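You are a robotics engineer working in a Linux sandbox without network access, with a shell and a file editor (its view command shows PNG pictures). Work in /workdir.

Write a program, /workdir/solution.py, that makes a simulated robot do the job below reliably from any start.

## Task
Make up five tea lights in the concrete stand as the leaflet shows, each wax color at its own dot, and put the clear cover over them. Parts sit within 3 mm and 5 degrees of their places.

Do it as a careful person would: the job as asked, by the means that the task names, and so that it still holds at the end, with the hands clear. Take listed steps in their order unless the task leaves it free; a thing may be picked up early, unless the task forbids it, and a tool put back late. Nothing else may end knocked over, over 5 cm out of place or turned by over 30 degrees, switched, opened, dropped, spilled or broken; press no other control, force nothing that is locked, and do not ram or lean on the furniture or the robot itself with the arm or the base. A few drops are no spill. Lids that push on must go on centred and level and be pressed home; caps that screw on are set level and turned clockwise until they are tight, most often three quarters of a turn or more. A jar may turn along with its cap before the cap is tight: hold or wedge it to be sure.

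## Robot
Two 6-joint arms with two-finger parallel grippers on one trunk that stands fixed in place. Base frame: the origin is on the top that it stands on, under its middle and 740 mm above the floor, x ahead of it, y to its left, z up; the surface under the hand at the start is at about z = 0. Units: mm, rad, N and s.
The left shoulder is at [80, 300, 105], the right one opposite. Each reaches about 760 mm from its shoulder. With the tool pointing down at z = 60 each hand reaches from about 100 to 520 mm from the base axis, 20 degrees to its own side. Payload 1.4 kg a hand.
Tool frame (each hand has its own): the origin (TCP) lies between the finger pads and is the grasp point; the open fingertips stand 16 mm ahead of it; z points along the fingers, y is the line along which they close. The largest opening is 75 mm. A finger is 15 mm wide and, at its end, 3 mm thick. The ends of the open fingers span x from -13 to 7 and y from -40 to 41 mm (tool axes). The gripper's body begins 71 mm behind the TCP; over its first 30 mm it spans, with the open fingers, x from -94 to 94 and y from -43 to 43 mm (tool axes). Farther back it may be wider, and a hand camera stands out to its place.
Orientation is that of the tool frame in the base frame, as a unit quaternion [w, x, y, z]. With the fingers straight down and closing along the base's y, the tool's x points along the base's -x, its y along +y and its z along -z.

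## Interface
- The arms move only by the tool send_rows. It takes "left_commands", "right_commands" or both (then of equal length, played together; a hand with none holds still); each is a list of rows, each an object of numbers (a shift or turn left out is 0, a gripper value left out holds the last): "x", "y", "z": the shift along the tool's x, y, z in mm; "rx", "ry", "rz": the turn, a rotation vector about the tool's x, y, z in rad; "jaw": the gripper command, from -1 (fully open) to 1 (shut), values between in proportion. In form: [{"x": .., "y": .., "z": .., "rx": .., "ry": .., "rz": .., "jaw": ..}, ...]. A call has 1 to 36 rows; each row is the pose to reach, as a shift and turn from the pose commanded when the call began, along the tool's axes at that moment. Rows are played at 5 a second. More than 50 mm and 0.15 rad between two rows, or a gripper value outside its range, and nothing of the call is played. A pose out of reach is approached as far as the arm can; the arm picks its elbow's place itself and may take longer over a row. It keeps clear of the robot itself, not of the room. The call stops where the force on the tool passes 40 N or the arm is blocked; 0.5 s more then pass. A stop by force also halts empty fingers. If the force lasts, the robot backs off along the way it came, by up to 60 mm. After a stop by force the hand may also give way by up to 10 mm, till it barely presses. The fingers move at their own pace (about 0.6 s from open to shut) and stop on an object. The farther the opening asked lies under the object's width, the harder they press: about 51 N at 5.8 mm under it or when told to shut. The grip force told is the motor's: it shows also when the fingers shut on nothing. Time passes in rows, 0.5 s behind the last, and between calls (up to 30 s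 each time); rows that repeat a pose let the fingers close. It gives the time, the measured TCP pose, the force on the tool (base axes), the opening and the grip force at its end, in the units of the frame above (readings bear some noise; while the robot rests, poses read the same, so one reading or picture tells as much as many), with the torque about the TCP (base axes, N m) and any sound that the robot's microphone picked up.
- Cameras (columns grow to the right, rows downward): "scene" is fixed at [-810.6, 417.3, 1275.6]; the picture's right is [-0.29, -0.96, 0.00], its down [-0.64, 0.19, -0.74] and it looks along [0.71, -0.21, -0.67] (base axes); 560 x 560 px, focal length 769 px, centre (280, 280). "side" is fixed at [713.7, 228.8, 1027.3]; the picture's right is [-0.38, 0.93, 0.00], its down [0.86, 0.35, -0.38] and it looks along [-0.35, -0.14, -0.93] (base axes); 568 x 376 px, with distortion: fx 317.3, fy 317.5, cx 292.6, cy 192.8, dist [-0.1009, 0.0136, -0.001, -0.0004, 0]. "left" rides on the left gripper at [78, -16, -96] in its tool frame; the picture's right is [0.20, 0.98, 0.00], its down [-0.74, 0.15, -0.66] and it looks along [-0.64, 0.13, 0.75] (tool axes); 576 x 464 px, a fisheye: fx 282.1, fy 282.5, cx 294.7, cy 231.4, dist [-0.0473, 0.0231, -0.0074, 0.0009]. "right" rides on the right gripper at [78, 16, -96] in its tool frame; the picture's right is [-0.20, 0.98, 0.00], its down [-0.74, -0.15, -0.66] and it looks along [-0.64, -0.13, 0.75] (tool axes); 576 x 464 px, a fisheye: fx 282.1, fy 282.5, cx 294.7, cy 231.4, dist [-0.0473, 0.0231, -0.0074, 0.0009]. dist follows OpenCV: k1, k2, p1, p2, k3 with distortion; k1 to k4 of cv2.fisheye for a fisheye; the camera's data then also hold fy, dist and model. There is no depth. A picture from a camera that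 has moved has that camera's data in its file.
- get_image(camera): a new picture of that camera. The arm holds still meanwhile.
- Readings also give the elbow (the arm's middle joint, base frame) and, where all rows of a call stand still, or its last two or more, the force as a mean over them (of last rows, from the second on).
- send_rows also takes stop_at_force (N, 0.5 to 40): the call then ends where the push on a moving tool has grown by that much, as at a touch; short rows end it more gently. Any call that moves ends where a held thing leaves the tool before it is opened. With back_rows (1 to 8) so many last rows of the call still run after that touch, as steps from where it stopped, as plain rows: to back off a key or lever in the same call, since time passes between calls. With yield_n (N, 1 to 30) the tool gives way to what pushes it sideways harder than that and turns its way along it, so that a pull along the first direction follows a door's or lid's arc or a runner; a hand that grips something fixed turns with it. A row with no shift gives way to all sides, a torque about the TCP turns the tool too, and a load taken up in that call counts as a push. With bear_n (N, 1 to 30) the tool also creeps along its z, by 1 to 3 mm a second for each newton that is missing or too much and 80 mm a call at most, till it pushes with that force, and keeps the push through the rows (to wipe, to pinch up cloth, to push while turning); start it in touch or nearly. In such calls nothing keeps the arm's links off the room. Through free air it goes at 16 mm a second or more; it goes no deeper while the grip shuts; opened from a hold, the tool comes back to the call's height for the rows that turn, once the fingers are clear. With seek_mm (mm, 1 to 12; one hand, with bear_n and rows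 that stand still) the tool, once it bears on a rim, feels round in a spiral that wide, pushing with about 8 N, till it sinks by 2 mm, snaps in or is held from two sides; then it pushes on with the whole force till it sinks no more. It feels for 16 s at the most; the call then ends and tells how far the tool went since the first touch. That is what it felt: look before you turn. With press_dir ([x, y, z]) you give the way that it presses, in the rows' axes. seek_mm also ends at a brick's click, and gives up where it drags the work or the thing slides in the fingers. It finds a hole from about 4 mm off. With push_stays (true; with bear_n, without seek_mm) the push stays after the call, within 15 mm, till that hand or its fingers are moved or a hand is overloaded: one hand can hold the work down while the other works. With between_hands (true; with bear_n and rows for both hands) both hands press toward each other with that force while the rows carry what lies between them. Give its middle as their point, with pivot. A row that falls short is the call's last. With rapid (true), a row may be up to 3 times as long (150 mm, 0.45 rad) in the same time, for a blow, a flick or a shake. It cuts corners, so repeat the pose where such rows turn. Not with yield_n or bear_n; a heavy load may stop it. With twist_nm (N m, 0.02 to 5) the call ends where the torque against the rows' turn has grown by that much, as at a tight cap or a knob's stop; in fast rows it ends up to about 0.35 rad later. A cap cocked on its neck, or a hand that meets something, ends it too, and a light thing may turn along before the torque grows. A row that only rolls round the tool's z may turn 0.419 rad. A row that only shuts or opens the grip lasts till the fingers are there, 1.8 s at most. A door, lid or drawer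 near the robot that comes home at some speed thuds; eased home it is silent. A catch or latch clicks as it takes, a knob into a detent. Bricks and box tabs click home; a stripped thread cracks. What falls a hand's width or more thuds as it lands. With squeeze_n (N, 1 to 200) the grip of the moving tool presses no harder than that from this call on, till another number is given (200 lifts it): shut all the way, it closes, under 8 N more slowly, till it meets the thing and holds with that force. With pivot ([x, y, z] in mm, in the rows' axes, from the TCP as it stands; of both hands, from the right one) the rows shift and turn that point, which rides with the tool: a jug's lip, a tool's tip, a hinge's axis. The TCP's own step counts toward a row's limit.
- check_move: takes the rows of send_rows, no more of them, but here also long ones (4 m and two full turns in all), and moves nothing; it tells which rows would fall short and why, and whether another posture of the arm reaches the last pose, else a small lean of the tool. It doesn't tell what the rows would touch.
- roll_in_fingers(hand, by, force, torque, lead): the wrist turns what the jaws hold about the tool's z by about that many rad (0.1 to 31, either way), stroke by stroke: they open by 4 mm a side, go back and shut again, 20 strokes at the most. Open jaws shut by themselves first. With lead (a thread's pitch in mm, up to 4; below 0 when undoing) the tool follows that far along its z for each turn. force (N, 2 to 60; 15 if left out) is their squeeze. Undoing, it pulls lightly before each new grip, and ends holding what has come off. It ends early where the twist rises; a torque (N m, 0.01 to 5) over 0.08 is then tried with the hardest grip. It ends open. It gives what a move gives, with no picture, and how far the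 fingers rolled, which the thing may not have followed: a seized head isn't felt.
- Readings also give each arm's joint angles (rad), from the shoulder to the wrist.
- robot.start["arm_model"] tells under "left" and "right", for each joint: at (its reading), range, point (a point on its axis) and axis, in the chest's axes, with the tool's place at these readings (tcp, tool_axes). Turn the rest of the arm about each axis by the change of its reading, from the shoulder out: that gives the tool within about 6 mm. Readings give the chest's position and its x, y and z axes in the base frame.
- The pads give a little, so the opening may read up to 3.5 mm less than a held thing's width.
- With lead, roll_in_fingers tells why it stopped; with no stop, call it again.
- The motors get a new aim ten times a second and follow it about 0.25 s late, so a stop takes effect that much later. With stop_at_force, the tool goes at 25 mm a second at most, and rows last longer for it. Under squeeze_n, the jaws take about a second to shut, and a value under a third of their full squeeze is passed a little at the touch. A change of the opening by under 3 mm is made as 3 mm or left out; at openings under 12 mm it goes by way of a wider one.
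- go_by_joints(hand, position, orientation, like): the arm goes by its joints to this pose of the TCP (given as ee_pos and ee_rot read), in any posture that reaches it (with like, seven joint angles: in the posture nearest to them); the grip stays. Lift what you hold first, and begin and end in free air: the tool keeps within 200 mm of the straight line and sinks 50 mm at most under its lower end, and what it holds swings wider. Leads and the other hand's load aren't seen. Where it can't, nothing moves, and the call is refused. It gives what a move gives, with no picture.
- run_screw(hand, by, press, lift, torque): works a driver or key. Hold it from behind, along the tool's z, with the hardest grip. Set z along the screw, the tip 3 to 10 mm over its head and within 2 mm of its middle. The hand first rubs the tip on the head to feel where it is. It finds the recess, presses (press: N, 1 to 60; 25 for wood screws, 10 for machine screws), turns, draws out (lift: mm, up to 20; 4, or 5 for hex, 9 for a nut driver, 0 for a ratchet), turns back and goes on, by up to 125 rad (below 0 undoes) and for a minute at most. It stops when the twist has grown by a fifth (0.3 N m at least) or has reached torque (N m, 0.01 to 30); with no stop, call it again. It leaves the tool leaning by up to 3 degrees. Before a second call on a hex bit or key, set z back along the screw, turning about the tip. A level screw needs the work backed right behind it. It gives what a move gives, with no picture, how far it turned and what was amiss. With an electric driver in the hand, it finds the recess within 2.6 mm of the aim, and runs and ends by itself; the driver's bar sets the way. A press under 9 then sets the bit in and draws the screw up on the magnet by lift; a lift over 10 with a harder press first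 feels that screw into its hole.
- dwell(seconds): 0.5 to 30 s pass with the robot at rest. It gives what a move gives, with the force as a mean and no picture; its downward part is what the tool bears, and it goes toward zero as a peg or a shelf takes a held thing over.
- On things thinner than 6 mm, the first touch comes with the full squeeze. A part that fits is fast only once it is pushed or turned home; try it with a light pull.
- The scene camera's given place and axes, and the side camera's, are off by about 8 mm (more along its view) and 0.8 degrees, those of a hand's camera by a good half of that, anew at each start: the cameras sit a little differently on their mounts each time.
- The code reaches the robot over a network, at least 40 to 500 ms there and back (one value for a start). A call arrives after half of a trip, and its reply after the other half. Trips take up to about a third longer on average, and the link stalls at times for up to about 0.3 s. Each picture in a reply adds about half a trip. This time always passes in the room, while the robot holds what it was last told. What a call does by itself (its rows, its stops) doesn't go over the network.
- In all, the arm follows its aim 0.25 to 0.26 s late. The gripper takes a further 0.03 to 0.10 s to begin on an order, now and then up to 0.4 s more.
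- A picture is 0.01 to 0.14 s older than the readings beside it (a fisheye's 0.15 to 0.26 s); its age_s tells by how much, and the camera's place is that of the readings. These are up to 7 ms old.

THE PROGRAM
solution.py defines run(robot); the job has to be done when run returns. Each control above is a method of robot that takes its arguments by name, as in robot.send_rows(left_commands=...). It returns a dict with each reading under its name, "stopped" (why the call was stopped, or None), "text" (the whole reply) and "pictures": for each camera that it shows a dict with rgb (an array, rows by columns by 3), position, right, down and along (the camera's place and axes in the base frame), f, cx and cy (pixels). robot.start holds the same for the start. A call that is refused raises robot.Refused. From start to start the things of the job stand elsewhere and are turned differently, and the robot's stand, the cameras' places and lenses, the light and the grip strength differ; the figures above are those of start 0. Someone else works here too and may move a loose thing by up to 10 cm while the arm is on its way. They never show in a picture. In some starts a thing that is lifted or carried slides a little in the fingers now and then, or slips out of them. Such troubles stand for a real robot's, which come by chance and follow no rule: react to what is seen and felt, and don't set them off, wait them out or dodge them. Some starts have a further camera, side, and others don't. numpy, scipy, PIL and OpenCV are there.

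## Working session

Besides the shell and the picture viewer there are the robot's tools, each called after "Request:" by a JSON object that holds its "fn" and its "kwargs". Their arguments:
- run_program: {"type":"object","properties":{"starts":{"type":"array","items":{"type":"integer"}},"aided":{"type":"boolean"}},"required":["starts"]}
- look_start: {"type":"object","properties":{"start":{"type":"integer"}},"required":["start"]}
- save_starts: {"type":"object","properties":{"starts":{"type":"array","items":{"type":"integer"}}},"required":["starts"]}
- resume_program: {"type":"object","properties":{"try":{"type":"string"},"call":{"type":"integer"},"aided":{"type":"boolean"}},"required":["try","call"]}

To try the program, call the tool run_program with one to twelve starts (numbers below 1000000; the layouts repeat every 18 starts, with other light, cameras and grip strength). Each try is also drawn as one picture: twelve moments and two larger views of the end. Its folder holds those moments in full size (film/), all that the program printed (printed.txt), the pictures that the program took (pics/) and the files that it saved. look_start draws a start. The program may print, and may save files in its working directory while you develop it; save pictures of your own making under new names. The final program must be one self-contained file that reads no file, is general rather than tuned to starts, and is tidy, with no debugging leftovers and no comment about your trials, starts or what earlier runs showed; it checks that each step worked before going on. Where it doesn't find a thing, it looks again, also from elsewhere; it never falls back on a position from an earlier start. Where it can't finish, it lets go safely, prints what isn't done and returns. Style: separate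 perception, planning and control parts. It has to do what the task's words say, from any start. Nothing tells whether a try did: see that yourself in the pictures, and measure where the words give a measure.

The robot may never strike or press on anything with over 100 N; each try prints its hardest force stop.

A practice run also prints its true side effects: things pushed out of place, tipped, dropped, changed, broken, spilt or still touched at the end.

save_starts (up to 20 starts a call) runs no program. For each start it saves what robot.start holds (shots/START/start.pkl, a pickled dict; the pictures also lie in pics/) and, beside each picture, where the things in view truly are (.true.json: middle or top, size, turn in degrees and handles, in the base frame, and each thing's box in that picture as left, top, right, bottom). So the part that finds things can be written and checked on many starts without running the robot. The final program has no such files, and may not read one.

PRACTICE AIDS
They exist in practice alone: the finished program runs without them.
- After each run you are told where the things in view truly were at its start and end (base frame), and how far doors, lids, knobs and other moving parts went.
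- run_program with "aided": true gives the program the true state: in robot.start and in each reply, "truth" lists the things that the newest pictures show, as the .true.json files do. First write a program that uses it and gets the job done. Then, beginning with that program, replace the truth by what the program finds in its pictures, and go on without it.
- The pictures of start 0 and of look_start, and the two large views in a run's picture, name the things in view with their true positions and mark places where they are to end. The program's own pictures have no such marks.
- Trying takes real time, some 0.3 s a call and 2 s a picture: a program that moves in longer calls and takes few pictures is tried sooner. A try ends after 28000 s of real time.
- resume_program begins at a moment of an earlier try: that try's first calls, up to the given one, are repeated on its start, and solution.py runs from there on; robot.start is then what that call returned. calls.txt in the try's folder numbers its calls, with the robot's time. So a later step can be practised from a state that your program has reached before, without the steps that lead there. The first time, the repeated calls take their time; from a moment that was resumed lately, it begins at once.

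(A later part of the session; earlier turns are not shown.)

```bash
cd /workdir; cat src/s7_control.py src/s8_hand.py
```

```text
from s6_transfers import *  # dev
# ======================================================================================
# Control, part 1: one arm's moves and grip
# ======================================================================================

# Friction leaves each joint up to 0.01 rad off its aim. A small shake that dies away lets it slip home.
SHAKE = np.array([0.008, 0.014, 0.0, 0.0, 0.012, 0.01])
FADE = np.r_[np.arange(1.3, 0.15, -0.1) * np.tile([1.0, -1.0], 6), 0.0]
SETTLING = np.array([0.5, 0.5, 0.5, 0.003, 0.003, 0.003])  # how near its aim the TCP then comes to rest
SAGGING = np.array([0.3, 0.3, 1.2, 0.002, 0.002, 0.002])  # by how much that rest may differ in another posture


class Setback(Exception):
    """A step didn't work."""


def read_pose(reply, hand):
    w, x, y, z = reply[hand + "_ee_rot"]
    return Pose(reply[hand + "_ee_pos"], Rotation.from_quat([x, y, z, w]).as_matrix())


def shake_at(hand, q, sideways):
    """Amplitudes of the shake; those of shoulder, elbow and wrist pitch leave the TCP in its place."""
    origins, _ = link_frames(hand, q)
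    levers = (origins[-1] - np.array(origins[:3])) @ turn(2, q[0])
    still = np.cross(levers[:, 0], levers[:, 2])
    amplitudes = SHAKE * sideways
    amplitudes[1:4] = np.clip(SHAKE[1] * still / still[0], -0.035, 0.035)
    return amplitudes


class Arm:
    """Moves one hand to true poses, through the estimate of its errors."""

    def __init__(self, robot, hand, estimate):
        self.robot, self.hand, self.estimate = robot, hand, estimate
        self.reply = robot.start
        self.aim, self.doubt = self.reading, (8.0 * SETTLING) ** 2  # the pose last commanded, and its variances

    @property
    def reading(self):
        return read_pose(self.reply, self.hand)

    @property
    def tool(self):
        return self.estimate.tool(self.hand)

    @property
    def opening(self):
        return max(self.reply[self.hand + "_opening"], 0.0)

    @property
    def gripping(self):
        return self.reply[self.hand + "_gripper_force"] > 3.0

    @property
    def looseness(self):
        """How many times less exactly the arm keeps its height at its present reach than near its base."""
        return 1.0 + max(bearing(self.hand, self.reading.p)[1] - 330.0, 0.0) / 80.0

    def play(self, aims, opening=None, **options):
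        """Sends poses, in the readings' terms, as rows. Returns why the call was stopped, if it was."""
        for first in range(0, len(aims), 36):
            rows = []
            for aim in aims[first:first + 36]:
                step = self.aim.inverse() @ aim
                rows.append(dict(zip(("x", "y", "z", "rx", "ry", "rz"), np.r_[step.p, to_rotvec(step.R)].tolist())))
                if opening is not None:
                    rows[-1]["jaw"] = float(1.0 - 2.0 * opening / FULL_OPENING)
            try:
                self.reply = self.robot.send_rows(**{self.hand + "_commands": rows}, **options)
            except self.robot.Refused as refusal:
                return f"refused: {refusal}"
            self.estimate.follow(self.hand, self.reading)
            lag = self.reading.step_to(aim)
            short = norm(lag[:3] / [1.0, 1.0, np.sqrt(self.looseness)]) > 14.0 or norm(lag[3:]) > 0.12
            stopped = self.reply["stopped"] or ("it fell short" if short else None)
            if stopped:
                self.aim, self.doubt = self.reading, (8.0 * SETTLING) ** 2
                return stopped
            self.aim = aim
        return None

    def move(self, aims, opening=None):
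        stopped = self.play(aims, opening)
        if stopped:
            raise Setback(f"the {self.hand} arm was stopped on its way ({stopped})")

    def travel(self, poses, opening=None):
        """Follows a route through free air, and slows down at its end so that the arm doesn't swing on."""
        aims = [self.aim]
        for pose in poses:
            change = aims[-1].step_to(self.estimate.reading_for(self.hand, pose))
            count = int(max(norm(change[:3]) / 48.0, norm(change[3:]) / 0.145)) + 1
            aims += [aims[-1].nudged(change * (k + 1) / count) for k in range(count)]
        last = aims[-2].step_to(aims[-1])
        self.move(aims[1:-1] + [aims[-2].nudged(share * last) for share in (0.55, 0.85, 1.0, 1.0)], opening)
        self.doubt = np.minimum(self.doubt + SAGGING**2, np.maximum(self.doubt, (2.0 * SAGGING) ** 2))

    def push(self, pose, sideways=True):
        """Aims straight at a pose near by, shaking the joints free of their friction. Returns the step asked for."""
        goal = self.estimate.reading_for(self.hand, pose)
        change = self.aim.step_to(goal)
        count = int(max(norm(change[:3]) / 10.0, norm(change[3:]) / 0.05)) + 1
        way = [self.aim.nudged(change * (k + 1) / count) for k in range(count)]
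        lead, way = way[:-3], way[-3:] + [goal] * len(FADE)
        amplitudes = shake_at(self.hand, inverse(self.hand, goal), sideways)
        self.move(lead + [forward(self.hand, inverse(self.hand, aim) + share * amplitudes) for aim, share in zip(way, FADE)])
        self.estimate.shake(self.hand, sideways)
        return change

    def glide(self, pose, sideways=True):
        """Moves exactly to a pose near by. Returns whether it got there, rather than being held up from below."""
        change = self.push(pose, sideways)
        miss = self.aim.step_to(self.reading)
        scatter = SETTLING * [1.0, 1.0, self.looseness, 1.0, 1.0, 1.0]
        if change[2] < -3.0 and miss[2] > 1.5 + 3.0 * np.sqrt(self.doubt[2] + scatter[2] ** 2):
            return False
        gain = self.doubt / (self.doubt + (scatter * (1.0 if sideways else 2.0)) ** 2)
        self.aim, self.doubt = self.aim.nudged(gain * miss), (1.0 - gain) * self.doubt + (0.25 * SETTLING) ** 2
        return True

    def grip(self, opening, squeeze=200.0, rows=2):
        """Sets the opening, or with None only reads it."""
        self.play([self.aim] * rows, opening, **({} if opening is None else {"squeeze_n": squeeze}))
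        return self.opening
from s7_control import *  # dev
# ======================================================================================
# Control, part 2: one hand's skills, each checked by its camera
# ======================================================================================

TRAVEL_HEIGHT = 50.0  # nothing on the table stands this tall
SQUEEZE = {"cup": 8.0, "wick": 8.0, "wax": 8.0, "cover": 14.0}
HELD_OPENING = {"cup": (1.5, 8.0), "wick": (0.6, 3.5), "wax": (33.0, 37.5), "cover": (54.0, 60.0)}

PART_VIEWS = [(0.0, 0.0, 0.0), (-12.0, -15.0, 8.0), (-12.0, 15.0, 8.0)]  # shifts of the hand: ahead, to its left, up
COVER_VIEWS = [(-175.0, 65.0, 170.0), (-175.0, -65.0, 170.0), (-155.0, 80.0, 150.0), (-155.0, -80.0, 150.0)]  # the camera's places


class Hand:
    """Takes an arm to places, and picks and puts parts with it."""

    def __init__(self, robot, name, scene):
        self.robot, self.name, self.scene = robot, name, scene
        self.arm = Arm(robot, name, scene.estimate)
        self.load = None
        self.parked = False

    @property
    def held(self):
        """The pose of the load's foot in the tool frame."""
        return self.scene.estimate.seat(self.name) @ self.load.seen

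    def carrying(self, pose):
        """The tool pose that has the load's foot at a pose."""
        return pose @ self.held.inverse()

    def space(self, opening=None):
        load = load_spheres(self.load.kind, self.held) if self.load else None
        return Space(self.scene, self.name, self.arm.opening if opening is None else opening, load)

    # ---- moving

    def go(self, pose, opening=None):
        space = self.space(opening)
        way = route(space, self.arm.tool, leant(space, pose))
        if way is None:
            raise Setback(f"the {self.name} arm has no clear way")
        self.parked = False
        self.arm.travel(way, opening)

    def park(self):
        if not self.parked:
            self.go(rest_pose(self.scene.leaflet, self.name))
            self.parked = True

    def withdraw(self):
        """Draws the fingers back and up, or their load straight up, above all things."""
        space, start = self.space(), self.arm.tool
        height = TRAVEL_HEIGHT + 3.0 - ((start @ self.held).p if self.load else start([0.0, 0.0, FINGERTIP]))[2]
        rises = np.linspace(0.0, height, int(height / 13.0) + 2)[1:] if height > 4.0 else []
        if len(rises):
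            self.arm.travel([leant(space, start.shifted(rise * UP) if self.load else backed_off(start, rise)) for rise in rises])

    # ---- looking

    def shoot(self):
        picture = self.robot.get_image(camera=self.name)["pictures"][self.name]
        return self.scene.shot(self.name, picture, self.arm.opening)

    def look(self):
        """Takes a picture into the map. Returns the things that it shows at their places."""
        shot = self.shoot()
        if self.load:
            self.load.follow(shot.view, self.scene.estimate.seat(self.name))
            self.load.hide(shot.view)
        return {thing for thing, verdict in self.scene.observe(shot).items() if verdict == FOUND}

    def sight(self, thing):
        """Looks for a thing at its place on the map; the stand may also show by the parts in it."""
        marks = {thing, *self.scene.seated} if thing.kind == "stand" else {thing}
        hold = self.load and self.load.seen
        if not (marks & self.look() or marks & self.look()):
            thing.misses = GONE
        if thing.misses >= GONE:
            raise Setback(f"the {thing.kind} isn't seen where it was")
        if self.load and self.load.seen is not hold:
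            raise Setback(f"the {self.load.kind} has slid in the fingers")

    def line_up(self, thing, goal, within, sideways=True):
        """Corrects the hand till its camera shows it at goal(), a pose that goes by the thing."""
        for attempt in range(5):
            if not self.arm.glide(leant(self.space(), goal()), sideways or attempt > 0):
                raise Setback(f"the {self.name} hand met something on its way down")
            self.sight(thing)
            if norm((self.arm.tool.p - goal().p) * [1.0, 1.0, 0.6]) < within * (1.0 + 0.2 * attempt):
                return

    # ---- picking

    def approach(self, thing, hold):
        """Brings the open fingers round a part on the table, or in the stand."""
        mark = thing.stand or thing
        tips = hold([0.0, 0.0, FINGERTIP])[2] - abs(hold.R[2, 1]) * OPEN_FOR[thing.kind] / 2

        def above(distance):
            return backed_off(hold.shifted(thing.place), distance)

        self.go(above(TRAVEL_HEIGHT - tips), OPEN_FOR[thing.kind])
        self.sight(mark)
        self.line_up(mark, lambda: above(HEIGHT[thing.kind] + 5.0 - tips), 2.0)
        self.line_up(mark, lambda: above(0.0), 1.2, sideways=False)

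    def grasp(self, kind):
        least, most = HELD_OPENING[kind]
        if not least < self.arm.grip(0.0, SQUEEZE[kind], rows=6) < most:
            raise Setback(f"the fingers didn't close on the {kind}")

    def take_up(self, thing, pose):
        self.scene.take(thing)
        self.load = Load(thing.kind, self.scene.estimate.camera(self.name).pose.inverse() @ pose)
        self.withdraw()
        self.look()

    def pick(self, thing, hold):
        """Takes a round part from the table and lifts it."""
        if abs(hold.R[2, 1]) > 0.1:
            return self.pick_far(thing, hold)
        self.approach(thing, hold)
        self.grasp(thing.kind)
        self.scene.estimate.loosen(thing, 2.0)
        self.sight(thing)
        self.take_up(thing, on_table(*thing.place[:2]))

    def pick_far(self, cup, hold):
        """Tips a cup toward the robot with one finger on its rim, till its wall lies between the pads, and lifts it."""
        self.approach(cup, hold)
        start, pull = hold.shifted(cup.place), tipping_pull(hold)
        self.scene.estimate.loosen(cup, 6.0)
        self.arm.travel([start.shifted(max(share, 0.0) * pull - min(1.0 + share, 1.0) * TIPPING_DIP * UP)
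                         for share in np.linspace(-0.5, 1.0, 13)])
        self.grasp("cup")
        foot = [-2.0, np.sign(hold.R[2, 1]) * WALL, FINGERTIP - 7.0 + HEIGHT["cup"]]
        self.take_up(cup, self.arm.tool @ Pose(foot, tool_axes(0.0)))
        self.load.seen = self.load.fit(self.shoot().view, self.scene.estimate.seat(self.name), 6.0, 4.0).pose

    def measure_cover(self, cover, yaw):
        """Looks at the cover from beyond its corners, where its edges show, facing along it at a yaw."""
        self.scene.estimate.loosen(cover, 2.0)
        sightings, axes = 0, tool_axes(yaw)
        for eye in COVER_VIEWS:
            with suppress(Setback):
                self.go(Pose(cover.place + turn(2, yaw) @ eye - axes @ self.scene.estimate.seat(self.name).p, axes), FULL_OPENING)
                self.arm.glide(self.arm.tool)
                sightings += cover in self.look()
            if sightings == 2 or cover.misses >= GONE:
                break
        if not sightings or cover.misses >= GONE:
            cover.misses = GONE
            raise Setback("the cover isn't seen where it was")

    def pick_cover(self, cover, hold):
        """Takes the cover by its long walls and lifts it."""
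        relative = on_table(0.0, 0.0, -cover.pose.yaw) @ hold
        self.measure_cover(cover, facing(hold))
        self.go(cover.pose @ Pose(30.0 * UP) @ relative)
        self.arm.glide(leant(self.space(), cover.pose @ Pose(24.0 * UP) @ relative))
        self.look()
        if not self.arm.glide(cover.pose @ relative):
            raise Setback(f"the {self.name} hand met something on its way down")
        self.grasp("cover")
        tool = self.arm.tool
        middle = cover.place + tool.R[:, 1] * ((at_height(tool.p, 0.0) - cover.place) @ tool.R[:, 1])
        self.take_up(cover, on_table(*middle[:2], cover.pose.yaw + wrap(facing(tool) - cover.pose.yaw, np.pi)))

    # ---- putting

    def release(self, opening):
        self.arm.grip(opening)
        self.load = None

    def put_down(self, pose):
        """Stands the load on the table."""
        thing = self.scene.carried
        self.go(self.carrying(pose.shifted(TRAVEL_HEIGHT * UP)))
        self.look()
        if self.scene.room(pose.p) < RADIUS.get(thing.kind, OUTLINE[1]):
            raise Setback(f"the spot for the {thing.kind} is taken")
        self.arm.glide(self.carrying(pose.shifted(8.0 * UP)))
        self.arm.glide(self.carrying(pose.shifted(0.5 * UP)), sideways=False)
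        self.release(OPEN_FOR[thing.kind])
        self.scene.put(pose)
        self.withdraw()
        self.look()

    def put_in(self, pocket, yaw):
        """Lowers a round load into a pocket of the stand."""
        scene, kind, stand = self.scene, self.load.kind, self.scene.one("stand")

        def over(height):
            return self.carrying(Pose(scene.pocket(pocket) + height * UP, turn(2, yaw)))

        self.go(over(CARRY_HEIGHT[kind]))
        self.sight(stand)
        self.line_up(stand, lambda: over(AIM_HEIGHT[kind]), 0.8)
        lowest = RELEASE_HEIGHT[kind]
        if kind == "wax":
            lowest = max(lowest, FLOOR + HEIGHT["cup"] + 2.0 - over(0.0)([[-7.5, 0.0, 14.7], [4.9, 0.0, 16.7]])[:, 2].min())
        self.line_up(stand, lambda: over(lowest), 0.7 if kind == "wick" else 2.0, sideways=False)

    def put_cover(self, yaw):
        """Hooks one corner of the cover over the stand's block, draws it snug and lets the cover down level."""
        stand, spare = self.scene.one("stand"), 1.0 + 2.0 * self.load.attempts

        def over(height, along=0.0, across=0.0, tilt=0.0):
            frame = on_table(*stand.place[:2], yaw + wrap(stand.pose.yaw - yaw, np.pi))
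            return self.carrying(frame @ Pose((along, across, height), turn(0, -tilt)))

        self.go(over(CARRY_HEIGHT["cover"]))
        self.sight(stand)
        self.line_up(stand, lambda: over(CARRY_HEIGHT["cover"] - 4.0), 1.5)
        self.line_up(stand, lambda: over(AIM_HEIGHT["cover"], 2.5, 2.5, 0.07), 1.0)
        self.arm.push(over(13.0, spare, 3.0, 0.07), sideways=False)
        self.arm.push(over(12.5, -spare - 1.5, -3.0, 0.07))
        self.look()
        self.arm.push(over(LEDGE - 1.5, -spare, -2.0))
        self.look()
        if (self.arm.tool @ self.held).p[2] > LEDGE + 3.0:
            raise Setback("the cover doesn't go right down")

    def sees_seated(self, part, pocket):
        """Whether the camera shows a round part seated in its pocket, from above it or from either side behind."""
        start = self.arm.tool
        for shift in PART_VIEWS:
            if any(shift):
                with suppress(Setback):
                    self.go(start.shifted(turn(2, facing(start)) @ shift), FULL_OPENING)
                    self.arm.glide(self.arm.tool)
            if part in self.look() and self.scene.one("stand") and norm((part.place - self.scene.middle(pocket))[:2]) < 2.8:
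                return True
        return False

    def feels_seated(self, cover):
        """Whether the fingertips meet the cover's top at the height that it has when it is right down."""
        axes, tip, top = self.arm.tool.R, np.array([-1.0, 0.0, FINGERTIP]), LEDGE + HEIGHT["cover"]

        def tips_at(height):
            return leant(self.space(), Pose(at_height(cover.place, height) - axes @ tip, axes))

        self.go(tips_at(top + 20.0))
        self.arm.grip(30.0)
        self.arm.glide(tips_at(top + 14.0))
        self.look()
        self.arm.push(tips_at(top - 5.0), sideways=False)
        felt = self.arm.tool(tip)[2]
        self.arm.travel([tips_at(top + 20.0)])
        print(f"felt {felt:.1f}")  # dev
        return abs(felt - top) < 3.0

    def leave(self, pocket, may_retake):
        """Lets go of the load in its place. Returns whether it sits well; if not, it may be taken out again."""
        load, thing, tool = self.load, self.scene.carried, self.arm.tool
        self.release(RELEASE_TO[load.kind])
        part = self.scene.seat(pocket)
        hold = tool.shifted(UP - part.place)
        self.withdraw()
        if self.feels_seated(part) if pocket == ON_TOP else self.sees_seated(part, pocket):
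            return True
        print(f"The {part.kind} doesn't seem to sit well in its place.")
        if may_retake:
            self.approach(part, hold)
            self.grasp(part.kind)
            self.load = load
            self.scene.unseat(pocket, thing)
            self.withdraw()
        return False

    def recover(self):
        """After a setback: lets go of what hasn't been lifted, gives up a load that is lost, and gets clear."""
        if self.load:
            least, most = HELD_OPENING[self.load.kind]
            if not least < self.arm.grip(None) < most:
                thing = self.scene.carried
                self.scene.put((self.arm.tool @ self.held))
                thing.misses, self.load = GONE, None
        elif self.arm.tool.p[2] < TRAVEL_HEIGHT + FINGERTIP:
            self.arm.grip(min(self.arm.opening + 12.0, FULL_OPENING) if self.arm.gripping else None)
        self.withdraw()
```

```bash
cd /workdir; cat src/s5_scene.py src/s5_sight.py
```

```text
from s4_estimate import *  # dev
# ======================================================================================
# Perception, part 5: the map of the table
# ======================================================================================

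LAYERS = ("cup", "wick", "wax")  # what goes into each pocket, in this order
ON_TOP = "top"  # stands for a pocket where the cover's place is meant
FOUND, ABSENT, UNCLEAR = "found", "absent", "unclear"
GONE = 2  # so many looks in a row must lack a thing
WIDEST = {"cup": 18.0, "wick": 20.0, "wax": 45.0, "stand": 36.0, "cover": 20.0}  # how far off a thing is still known again
ROUND_FREEDOM = [5.0, 5.0, 2.0, 0.004, 0.004, 0.001]
LONG_FREEDOM = [5.0, 5.0, 5.0, 0.03, 0.03, 0.05]
CELLS = grid(np.arange(-100.0, 860.0, 25.0), np.arange(-700.0, 760.0, 25.0), [0.0])[:, :, 0]


@dataclass
class Shot:
    """A hand camera's view, with the posture that it was taken in."""
    hand: str
    q: np.ndarray
    slack: float
    view: View
    with_leaflet: np.ndarray  # the view's mask as it is with the leaflet left in


class Scene:
    """What is known of the things on the table, and of the parts in the stand."""

    def __init__(self, start, estimate):
        self.estimate = estimate
        self.things = []
        self.stacks = {pocket: [] for pocket in [*range(len(POCKETS)), ON_TOP]}  # the parts in the stand, from the bottom up
        self.dots = np.zeros((len(POCKETS), len(HUES)))  # votes for the colour of each pocket's dot
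        self.carried = None
        self.open_view, self.busy_view = {}, {}  # what each camera can see, with its hand open or holding a part
        for hand in HANDS:
            picture, tool = start["pictures"][hand], estimate.tool(hand)
            estimate.sight(hand, None, fit_fingers(View(picture, estimate.camera(hand)), tool, start[hand + "_opening"]))
            self.open_view[hand], self.busy_view[hand] = (View(picture, estimate.camera(hand)) for _ in range(2))
            self.open_view[hand].hide_gripper(estimate.tool(hand), FULL_OPENING)
            self.busy_view[hand].hide_spheres(estimate.tool(hand)([[0.0, 0.0, FINGERTIP]]), [28.0])
            for opening in (0.0, 35.0):
                self.busy_view[hand].hide_gripper(estimate.tool(hand), opening)
        overviews = {name: self._masked(picture, name if name in HANDS else None, FULL_OPENING)
                     for name, picture in start["pictures"].items()}
        self.leaflet = None
        self.place_leaflet(list(overviews.values()))
        self.looks, self.grey_looks = np.zeros(CELLS.shape[:2]), np.zeros(CELLS.shape[:2])
        self.table = self._table_cells(overviews["scene"])

    def _table_cells(self, view):
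        """The cells in reach that an overview doesn't show to be off the table."""
        view.hide_leaflet(self.leaflet, 10.0)
        maybe = (~view.shows(CELLS) | is_grey(view, CELLS, 0.3)).astype(np.uint8)
        in_reach = np.min([norm(CELLS - ARM_BASE[hand]) for hand in HANDS], 0) < 800.0
        beside = self.leaflet.local(CELLS)
        return (cv2.dilate(maybe, np.ones((3, 3))) > 0) & in_reach & (leaflet_distance(beside) > 0.0) & (beside[..., 1] < 130.0)

    def place_leaflet(self, views):
        robot = np.vstack([robot_spheres(hand, self.estimate.joints(hand))[0] for hand in HANDS])
        self.leaflet = find_leaflet(views, robot, self.leaflet)

    def _masked(self, picture, carrier, opening):
        view = View(picture, self.estimate.camera(carrier) if carrier else Camera(picture))
        view.hide_spheres(*mast_spheres())
        for hand in HANDS:
            if hand == carrier:
                view.hide_gripper(self.estimate.tool(hand), opening)
                view.hide_spheres(*column_spheres(hand))
            else:
                centres, radii = robot_spheres(hand, self.estimate.joints(hand))
                view.hide_spheres(centres, radii + 8.0)
        return view

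    def shot(self, hand, picture, opening):
        view = self._masked(picture, hand, opening)
        shot = Shot(hand, self.estimate.q[hand], self.estimate.slack[hand], view, view.clear.copy())
        view.hide_leaflet(self.leaflet, 8.0)
        return shot

    # ---- what the map tells

    def of_kind(self, kind):
        """The things of a kind on the table, save those that are missed at their places."""
        return [thing for thing in self.things if thing.kind == kind and thing.misses < GONE]

    def one(self, kind):
        return next(iter(self.of_kind(kind)), None)

    @property
    def filled(self):
        return [len(self.stacks[pocket]) for pocket in range(len(POCKETS))]

    @property
    def seated(self):
        return [part for parts in self.stacks.values() for part in parts]

    def pockets_without(self, kind):
        pockets = range(len(POCKETS)) if kind in LAYERS else [ON_TOP]
        return [pocket for pocket in pockets if all(part.kind != kind for part in self.stacks[pocket])]

    def lacking(self, kind):
        """How many more things of a kind there should be on the table."""
        wanted = 1 if kind == "stand" else len(self.pockets_without(kind))
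        return wanted - len(self.of_kind(kind)) - (self.carried is not None and self.carried.kind == kind)

    def middle(self, pocket):
        return self.one("stand").pose([0.0 if pocket == ON_TOP else POCKETS[pocket], 0.0, 0.0])

    def pocket(self, pocket):
        """Where the next part goes: the middle of the pocket, or of the cup in it."""
        return at_height(self.stacks[pocket][0].place, 0.0) if self.stacks[pocket] else self.middle(pocket)

    def pockets_for(self, thing):
        """The pockets that lack a part; a wax blank has only the one with its colour."""
        pockets = self.pockets_without(thing.kind)
        if thing.kind == "wax":
            blanks = [thing] + [blank for blank in self.of_kind("wax") if blank is not thing]
            likeness = unit(np.array([blank.votes for blank in blanks])) @ unit(self.dots[pockets]).T
            pockets = [pockets[k] for row, k in zip(*linear_sum_assignment(-likeness)) if row == 0 and likeness[0, k] > 0.3]
        return pockets

    def solids(self, without=()):
        """Upright cylinders (x, y, top, radius) and boxes (pose, top) that stand for all but some things."""
        things = [thing for thing in self.things + self.seated if thing not in without]
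        cylinders = [(*(thing.place + HEIGHT[thing.kind] * UP), 2.5 if thing.kind == "wick" else RADIUS[thing.kind] + 0.6)
                     for thing in things if thing.kind in RADIUS]
        return np.reshape(cylinders, (-1, 4)), [(thing.pose, HEIGHT[thing.kind]) for thing in things if thing.kind not in RADIUS]

    def room(self, place, without=None):
        """Distance of a place from the nearest known thing."""
        distances = [leaflet_distance(self.leaflet.local(place)) + 10.0, norm(place[:2]) - 45.0]
        for thing in self.things:
            local = thing.pose.local(place)[:2]
            if thing is not without and thing.misses < GONE:
                distances.append(norm(local) - RADIUS[thing.kind] if thing.kind in RADIUS else box_distance(np.abs(local) - OUTLINE))
        return min(distances)

    def bare_places(self):
        """Places with bare table all round."""
        bare = cv2.erode((self.grey_looks > 0.6 * self.looks).astype(np.uint8), np.ones((3, 3))) > 0
        return [place for place in CELLS[bare] if place[0] > 120.0 and all(bearing(hand, place)[1] > 170.0 for hand in HANDS)]

    # ---- what the hands change

    def take(self, thing):
        self.things.remove(thing)
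        self.carried, thing.tried = thing, []

    def put(self, pose):
        """The carried thing now stands on the table."""
        self.estimate.loosen(self.carried, 3.0, pose)
        self.things.append(self.carried)
        self.carried = None

    def seat(self, pocket):
        """The carried part now sits in a pocket."""
        part = self.estimate.add(self.carried.kind, Pose(self.one("stand").pose.local(self.pocket(pocket))), 1.0)
        part.stand, self.carried = self.one("stand"), None
        self.stacks[pocket].append(part)
        self.estimate.loosen(part.stand, 0.3)
        return part

    def unseat(self, pocket, thing):
        """The top part of a pocket is carried again, as the thing that it was on the table."""
        self.stacks[pocket].pop()
        self.carried = thing

    # ---- what the pictures tell

    def outline(self, kind, pose, eye, thing=None):
        """The edges of a thing at a pose that other things leave in sight, and their share of them all."""
        local_eye, seated = pose.local(eye), thing is not None and thing.stand is not None
        if kind in RADIUS:
            whole = part_outline(kind, local_eye, seated)
        else:
            whole = stand_outline(local_eye, self.filled) if kind == "stand" else cover_outline(local_eye)
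        hiding = [(other.place + HEIGHT[other.kind] * UP, RADIUS[other.kind])
                  for other in self.of_kind("cup") + self.of_kind("wax") if other is not thing]
        if kind != "stand" and not seated and self.one("stand"):
            hiding += [(self.one("stand").pose([along, 0.0, 32.0 if self.seated else 18.0]), 27.0)
                       for along in np.linspace(-100.0, 100.0, 9)]
        part = unhidden(whole, local_eye, [(*pose.local(top), radius) for top, radius in hiding])
        return part, len(part) / max(len(whole), 1)

    def match(self, view, kind, pose, reach, thing=None):
        """Fits a thing within `reach` of a pose. Returns the verdict and the fit."""
        eye = view.camera.pose.p
        distance, height = norm(eye - pose.p), eye[2] - pose.p[2]
        steep_enough = height > distance * (0.25 if distance < 200.0 else 0.4 if kind in RADIUS else 0.3)
        if distance > (240.0 if pose.p[2] and kind in RADIUS else 380.0 if kind == "wick" else 480.0) or not steep_enough:
            return UNCLEAR, None
        least = 0.45 if kind in RADIUS and thing else 0.55 if kind in RADIUS else 0.14 if thing and distance < 220.0 else 0.3
        outline, share = self.outline(kind, pose, eye, thing)
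        if len(outline) < 8 or share * view.shows(pose(outline.points)).mean() < least:
            return UNCLEAR, None
        if kind in RADIUS:
            found = fit(view, outline, search(view, outline, pose, reach), ROUND_FREEDOM)
        else:
            pose = search(view, outline, pose, reach, reach / 250.0)
            found = fit(view, self.outline(kind, pose, eye, thing)[0], pose, LONG_FREEDOM, (4.0, 3.0, 2.0, 1.5))
        found.seen *= share
        if found.seen > least and self._bears_out(view, kind, found, thing):
            return self._judge_ends(view, found.pose, reach > 12.0) if kind == "stand" else FOUND, found
        plain = found.seen > (0.85 if kind in RADIUS else 0.5) and distance < 300.0 and height > 0.55 * distance
        return ABSENT if plain and found.support < (0.55 if kind in ("wick", "wax") else 0.45) else UNCLEAR, found

    def _judge_ends(self, view, pose, mistakable):
        """The verdict on a stand by its ends, as the rest of it fits as well when it is a pocket off."""
        def end_fit(end, beyond):
            tried = pose @ Pose(end * beyond * heading(0.0))
            outline = stand_outline(tried.local(view.camera.pose.p), self.filled)
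            return fit(view, outline[end * outline.points[:, 0] > 74.0], tried, [0.5] * 3 + [0.001] * 3, (2.0,))

        ends = {end: found.support for end in (-1.0, 1.0) if (found := end_fit(end, 0.0)).seen > 0.35}
        if min(ends.values(), default=1.0) < 0.25:
            return ABSENT
        rivals = {end: end_fit(end, POCKETS[3]) for end in ends if mistakable}
        margins = [ends[end] - rival.support for end, rival in rivals.items() if rival.seen > 0.35]
        return UNCLEAR if mistakable and min(margins, default=0.0) < 0.53 else FOUND

    @staticmethod
    def _bears_out(view, kind, found, thing):
        """Whether a fit is a thing of its kind. One that isn't expected has to look the part in more than its edges."""
        if kind == "wick":
            known = thing and (thing.stand or thing.hits > 1.0 and norm(found.pose.p - thing.place) < 4.0)
            stem = None if known else stem_contrast(view, found.pose)
            return found.support > (0.65 if known else 0.75) and (stem is None or stem > 0.06)
        if kind in RADIUS and not thing:
            top = found.pose(HEIGHT[kind] * UP)
            around = circle(top, RADIUS[kind] + 8.0, BRIGHT, 16).points
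            if colour_votes(view, top, 10.0)[1] != (kind == "wax") or is_grey(view, around, 0.3).mean() < 0.4 * (kind == "cup"):
                return False
        if kind in RADIUS:
            return found.support > (0.55 if kind == "cup" else 0.7)
        return found.support > 0.6 and len(found.outline) > 25 and (kind == "stand" or found.weakest > 0.4)

    def track(self, shot, thing):
        """Looks for a thing at its place, and takes in what is seen."""
        view, estimate = shot.view, self.estimate
        view.camera = estimate.camera(shot.hand)
        scale = norm(view.camera.pose.p - thing.place) / view.camera.focal[0]
        reach = np.clip(3.5 * scale * estimate.doubt(shot.hand, thing) + 2.0, 4.0, WIDEST[thing.kind])
        verdict, found = self.match(view, thing.kind, thing.pose, reach, thing)
        if verdict == FOUND and thing.votes.any() and reach > 12.0:
            votes = colour_votes(view, found.pose(HEIGHT["wax"] * UP), 10.0)[0]
            verdict = FOUND if unit(votes) @ unit(thing.votes) > 0.7 else UNCLEAR
        if verdict == FOUND and not self._take_in(shot, thing, found):
            verdict = UNCLEAR
            if found.support > 0.75 and found.seen > 0.4 and not thing.stand:
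                estimate.loosen(thing, 3.0)
                verdict = FOUND if self._take_in(shot, thing, found) else UNCLEAR
        thing.misses += verdict == ABSENT
        return verdict

    def _take_in(self, shot, thing, found):
        view = shot.view
        if not self.estimate.sight(shot.hand, thing, found, 0.5 if thing.kind in ("cup", "cover") or thing.stand else 0.25):
            return False
        view.camera = self.estimate.camera(shot.hand)
        thing.hits += found.support * (200.0 / norm(view.camera.pose.p - thing.place)) ** 2
        thing.misses = 0
        if thing.kind == "wax":
            thing.votes += colour_votes(view, thing.place + HEIGHT["wax"] * UP, 10.0)[0]
        for pocket, level in enumerate(self.filled if thing.kind == "stand" else []):
            if not level:
                self.dots[pocket] += colour_votes(view, thing.pose([POCKETS[pocket], 0.0, FLOOR]), 5.0)[0]
        return True

    def _enter(self, kind, pose, spread=40.0):
        """Puts a thing on the map. It is taken for the nearest one of its kind that is missed, if there is one."""
        missed = [thing for thing in self.things if thing.kind == kind and thing.misses >= GONE]
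        if not missed:
            self.things.append(self.estimate.add(kind, pose, spread))
            return self.things[-1]
        thing = min(missed, key=lambda thing: norm(thing.place - pose.p))
        if norm(thing.place - pose.p) > 10.0:
            thing.tried = []
        self.estimate.loosen(thing, spread, pose)
        thing.votes, thing.hits, thing.misses = 0.0 * thing.votes, 0.0, 0
        return thing

    def discover(self, shot, kind):
        """Adds the things of a kind that a shot shows and the map lacks."""
        view = shot.view
        view.camera = self.estimate.camera(shot.hand)
        if kind == "stand":
            pose, score = stand_place(view)
            for old in [thing for thing in self.things if thing.kind == kind]:
                pose = on_table(*pose.p[:2], old.pose.yaw + wrap(pose.yaw - old.pose.yaw, np.pi))
            verdict, found = self.match(view, kind, pose, 14.0) if score > (0.5 if self.seated else 0.7) else (UNCLEAR, None)
            if verdict == FOUND and found.support > 0.78:
                self.dots[np.equal(self.filled, 0)] = 0.0
                self._take_in(shot, self._enter(kind, found.pose), found)
            return
        for place in wax_places(view) if kind == "wax" else ring_places(view, kind):
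            near = norm(place - view.camera.pose.p) < 400.0 and self.table[norm(CELLS - place) < 30.0].any()
            if near and self.room(place, self.one("cover")) > RADIUS[kind] - 5.0:
                verdict, found = self.match(view, kind, Pose(place), 6.0 if kind == "wax" else 2.0)
                if verdict == FOUND:
                    self._take_in(shot, self._enter(kind, found.pose), found)

    def replay(self, shots):
        """Goes through shots with each arm's posture recalled, and then returns to the present ones."""
        estimate = self.estimate
        present = {hand: (estimate.q[hand], estimate.slack[hand]) for hand in HANDS}
        for shot in shots:
            estimate.recall(shot.hand, shot.q, shot.slack)
            yield shot
            shot.view.shed()
        for hand in HANDS:
            estimate.recall(hand, *present[hand])

    def update(self, shot):
        """Tracks all things in a shot, the easiest first. Returns the verdict on each."""
        order = ("stand", "wax", "wick", "cup", "cover")
        verdicts = {thing: self.track(shot, thing) for thing in sorted(self.things, key=lambda thing: order.index(thing.kind))}
        if self.one("stand"):
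            in_sight = [part for parts in self.stacks.values() for part in parts
                        if part.kind == "cup" or part is parts[-1] and part.kind != "cover"]
            verdicts.update({part: self.track(shot, part) for part in in_sight})
        return verdicts

    def observe(self, shot):
        """Tracks what is on the map and adds what it lacks. Returns the verdict on each thing."""
        verdicts = self.update(shot)
        for kind in ("stand", *LAYERS):
            if self.lacking(kind) > 0 and (kind == "stand" or self.one("stand")):
                self.discover(shot, kind)
        return verdicts

    def survey(self, shots):
        """Fills the map from shots. Stand and wax, which can't be mistaken, first settle the arms' errors."""
        for kinds in (("stand",), ("wax",), ("cup", "wick")):
            kinds = [kind for kind in kinds if self.lacking(kind) > 0]
            for shot in self.replay(shots if kinds else []):
                self.update(shot)
                for kind in kinds:
                    if kind != "stand" or self.lacking(kind):
                        self.discover(shot, kind)
        if self.lacking("cover"):
            missed = [thing for thing in self.things if thing.kind == "cover" and len(shots) < 10]
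            area = (missed[0].place, 260.0) if missed else (CELLS[self.table].mean(0), 520.0)
            pose, score = cover_place([shot.view for shot in shots], *area)
            if score > 0.2:
                self._enter("cover", pose, 6.0)
        tally = Counter()
        for shot in self.replay(shots):
            for thing, verdict in self.update(shot).items():
                tally[thing] += (verdict == FOUND) - (verdict == ABSENT)
            shown = shows_well(shot.view, shot.view.camera, CELLS)
            self.looks += shown
            self.grey_looks += shown & is_grey(shot.view, CELLS, 0.55)
        self.things = [thing for thing in self.things if tally[thing] >= 0 or thing.kind == "stand"]
        for kind in LAYERS:
            for thing in sorted(self.of_kind(kind), key=lambda thing: thing.hits)[:max(-self.lacking(kind), 0)]:
                self.things.remove(thing)
        if len(shots) > 15 and self.one("stand"):
            for shot in shots:
                shot.view.clear = shot.with_leaflet
            self.place_leaflet([shot.view for shot in shots])
from s5_scene import *  # dev
# ======================================================================================
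# Perception, part 6: parts in the fingers
# ======================================================================================

PINCH = np.array([0.0, 0.0, 9.0])  # the point of the tool that a part turns about when it slides
# Takes the tool frame to one in which the pads lie level and x runs along the camera's line of sight.
PADS = Pose(R=turn(2, -0.93) @ turn(0, np.pi / 2))


@dataclass(eq=False)
class Load:
    """A part in the fingers. Its foot's pose is kept in the frame of the hand's camera."""
    kind: str
    seen: Pose
    attempts: int = 0  # how often it was brought to the stand

    def fit(self, view, seat, reach, depth):
        """Fits a round part that may have slid between the pads. The fit's pose is in the camera's frame."""
        view = view.through(PADS @ seat)
        foot = view.camera.pose @ self.seen
        pivot = Pose(foot.local(PADS(PINCH)))
        outline = part_outline(self.kind, foot.local(view.camera.pose.p))
        outline.points = outline.points - pivot.p
        found = fit(view, outline, search(view, outline, foot @ pivot, reach, 0.2), [depth, reach, 0.4, 0.01, 0.01, 0.15])
        found.pose = view.camera.pose.inverse() @ found.pose @ pivot.inverse()
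        return found

    def follow(self, view, seat):
        """Takes it in if a view plainly shows a round part to have slid."""
        if self.kind in RADIUS:
            found = self.fit(view, seat, 2.0, 0.15)
            if found.support > 0.82 and norm(found.pose.p - self.seen.p) > 1.7:
                self.seen = found.pose

    def hide(self, view):
        """Masks the part in a view of its hand's camera."""
        if self.kind in RADIUS:
            foot = circle(0.0 * UP, RADIUS[self.kind] + 1.0, BRIGHT, 24).points
            top = foot * (0.2 if self.kind == "wick" else 1.0) + HEIGHT[self.kind] * UP
            view.hide_hull((view.camera.pose @ self.seen)(np.vstack([foot, top])), 3)
```

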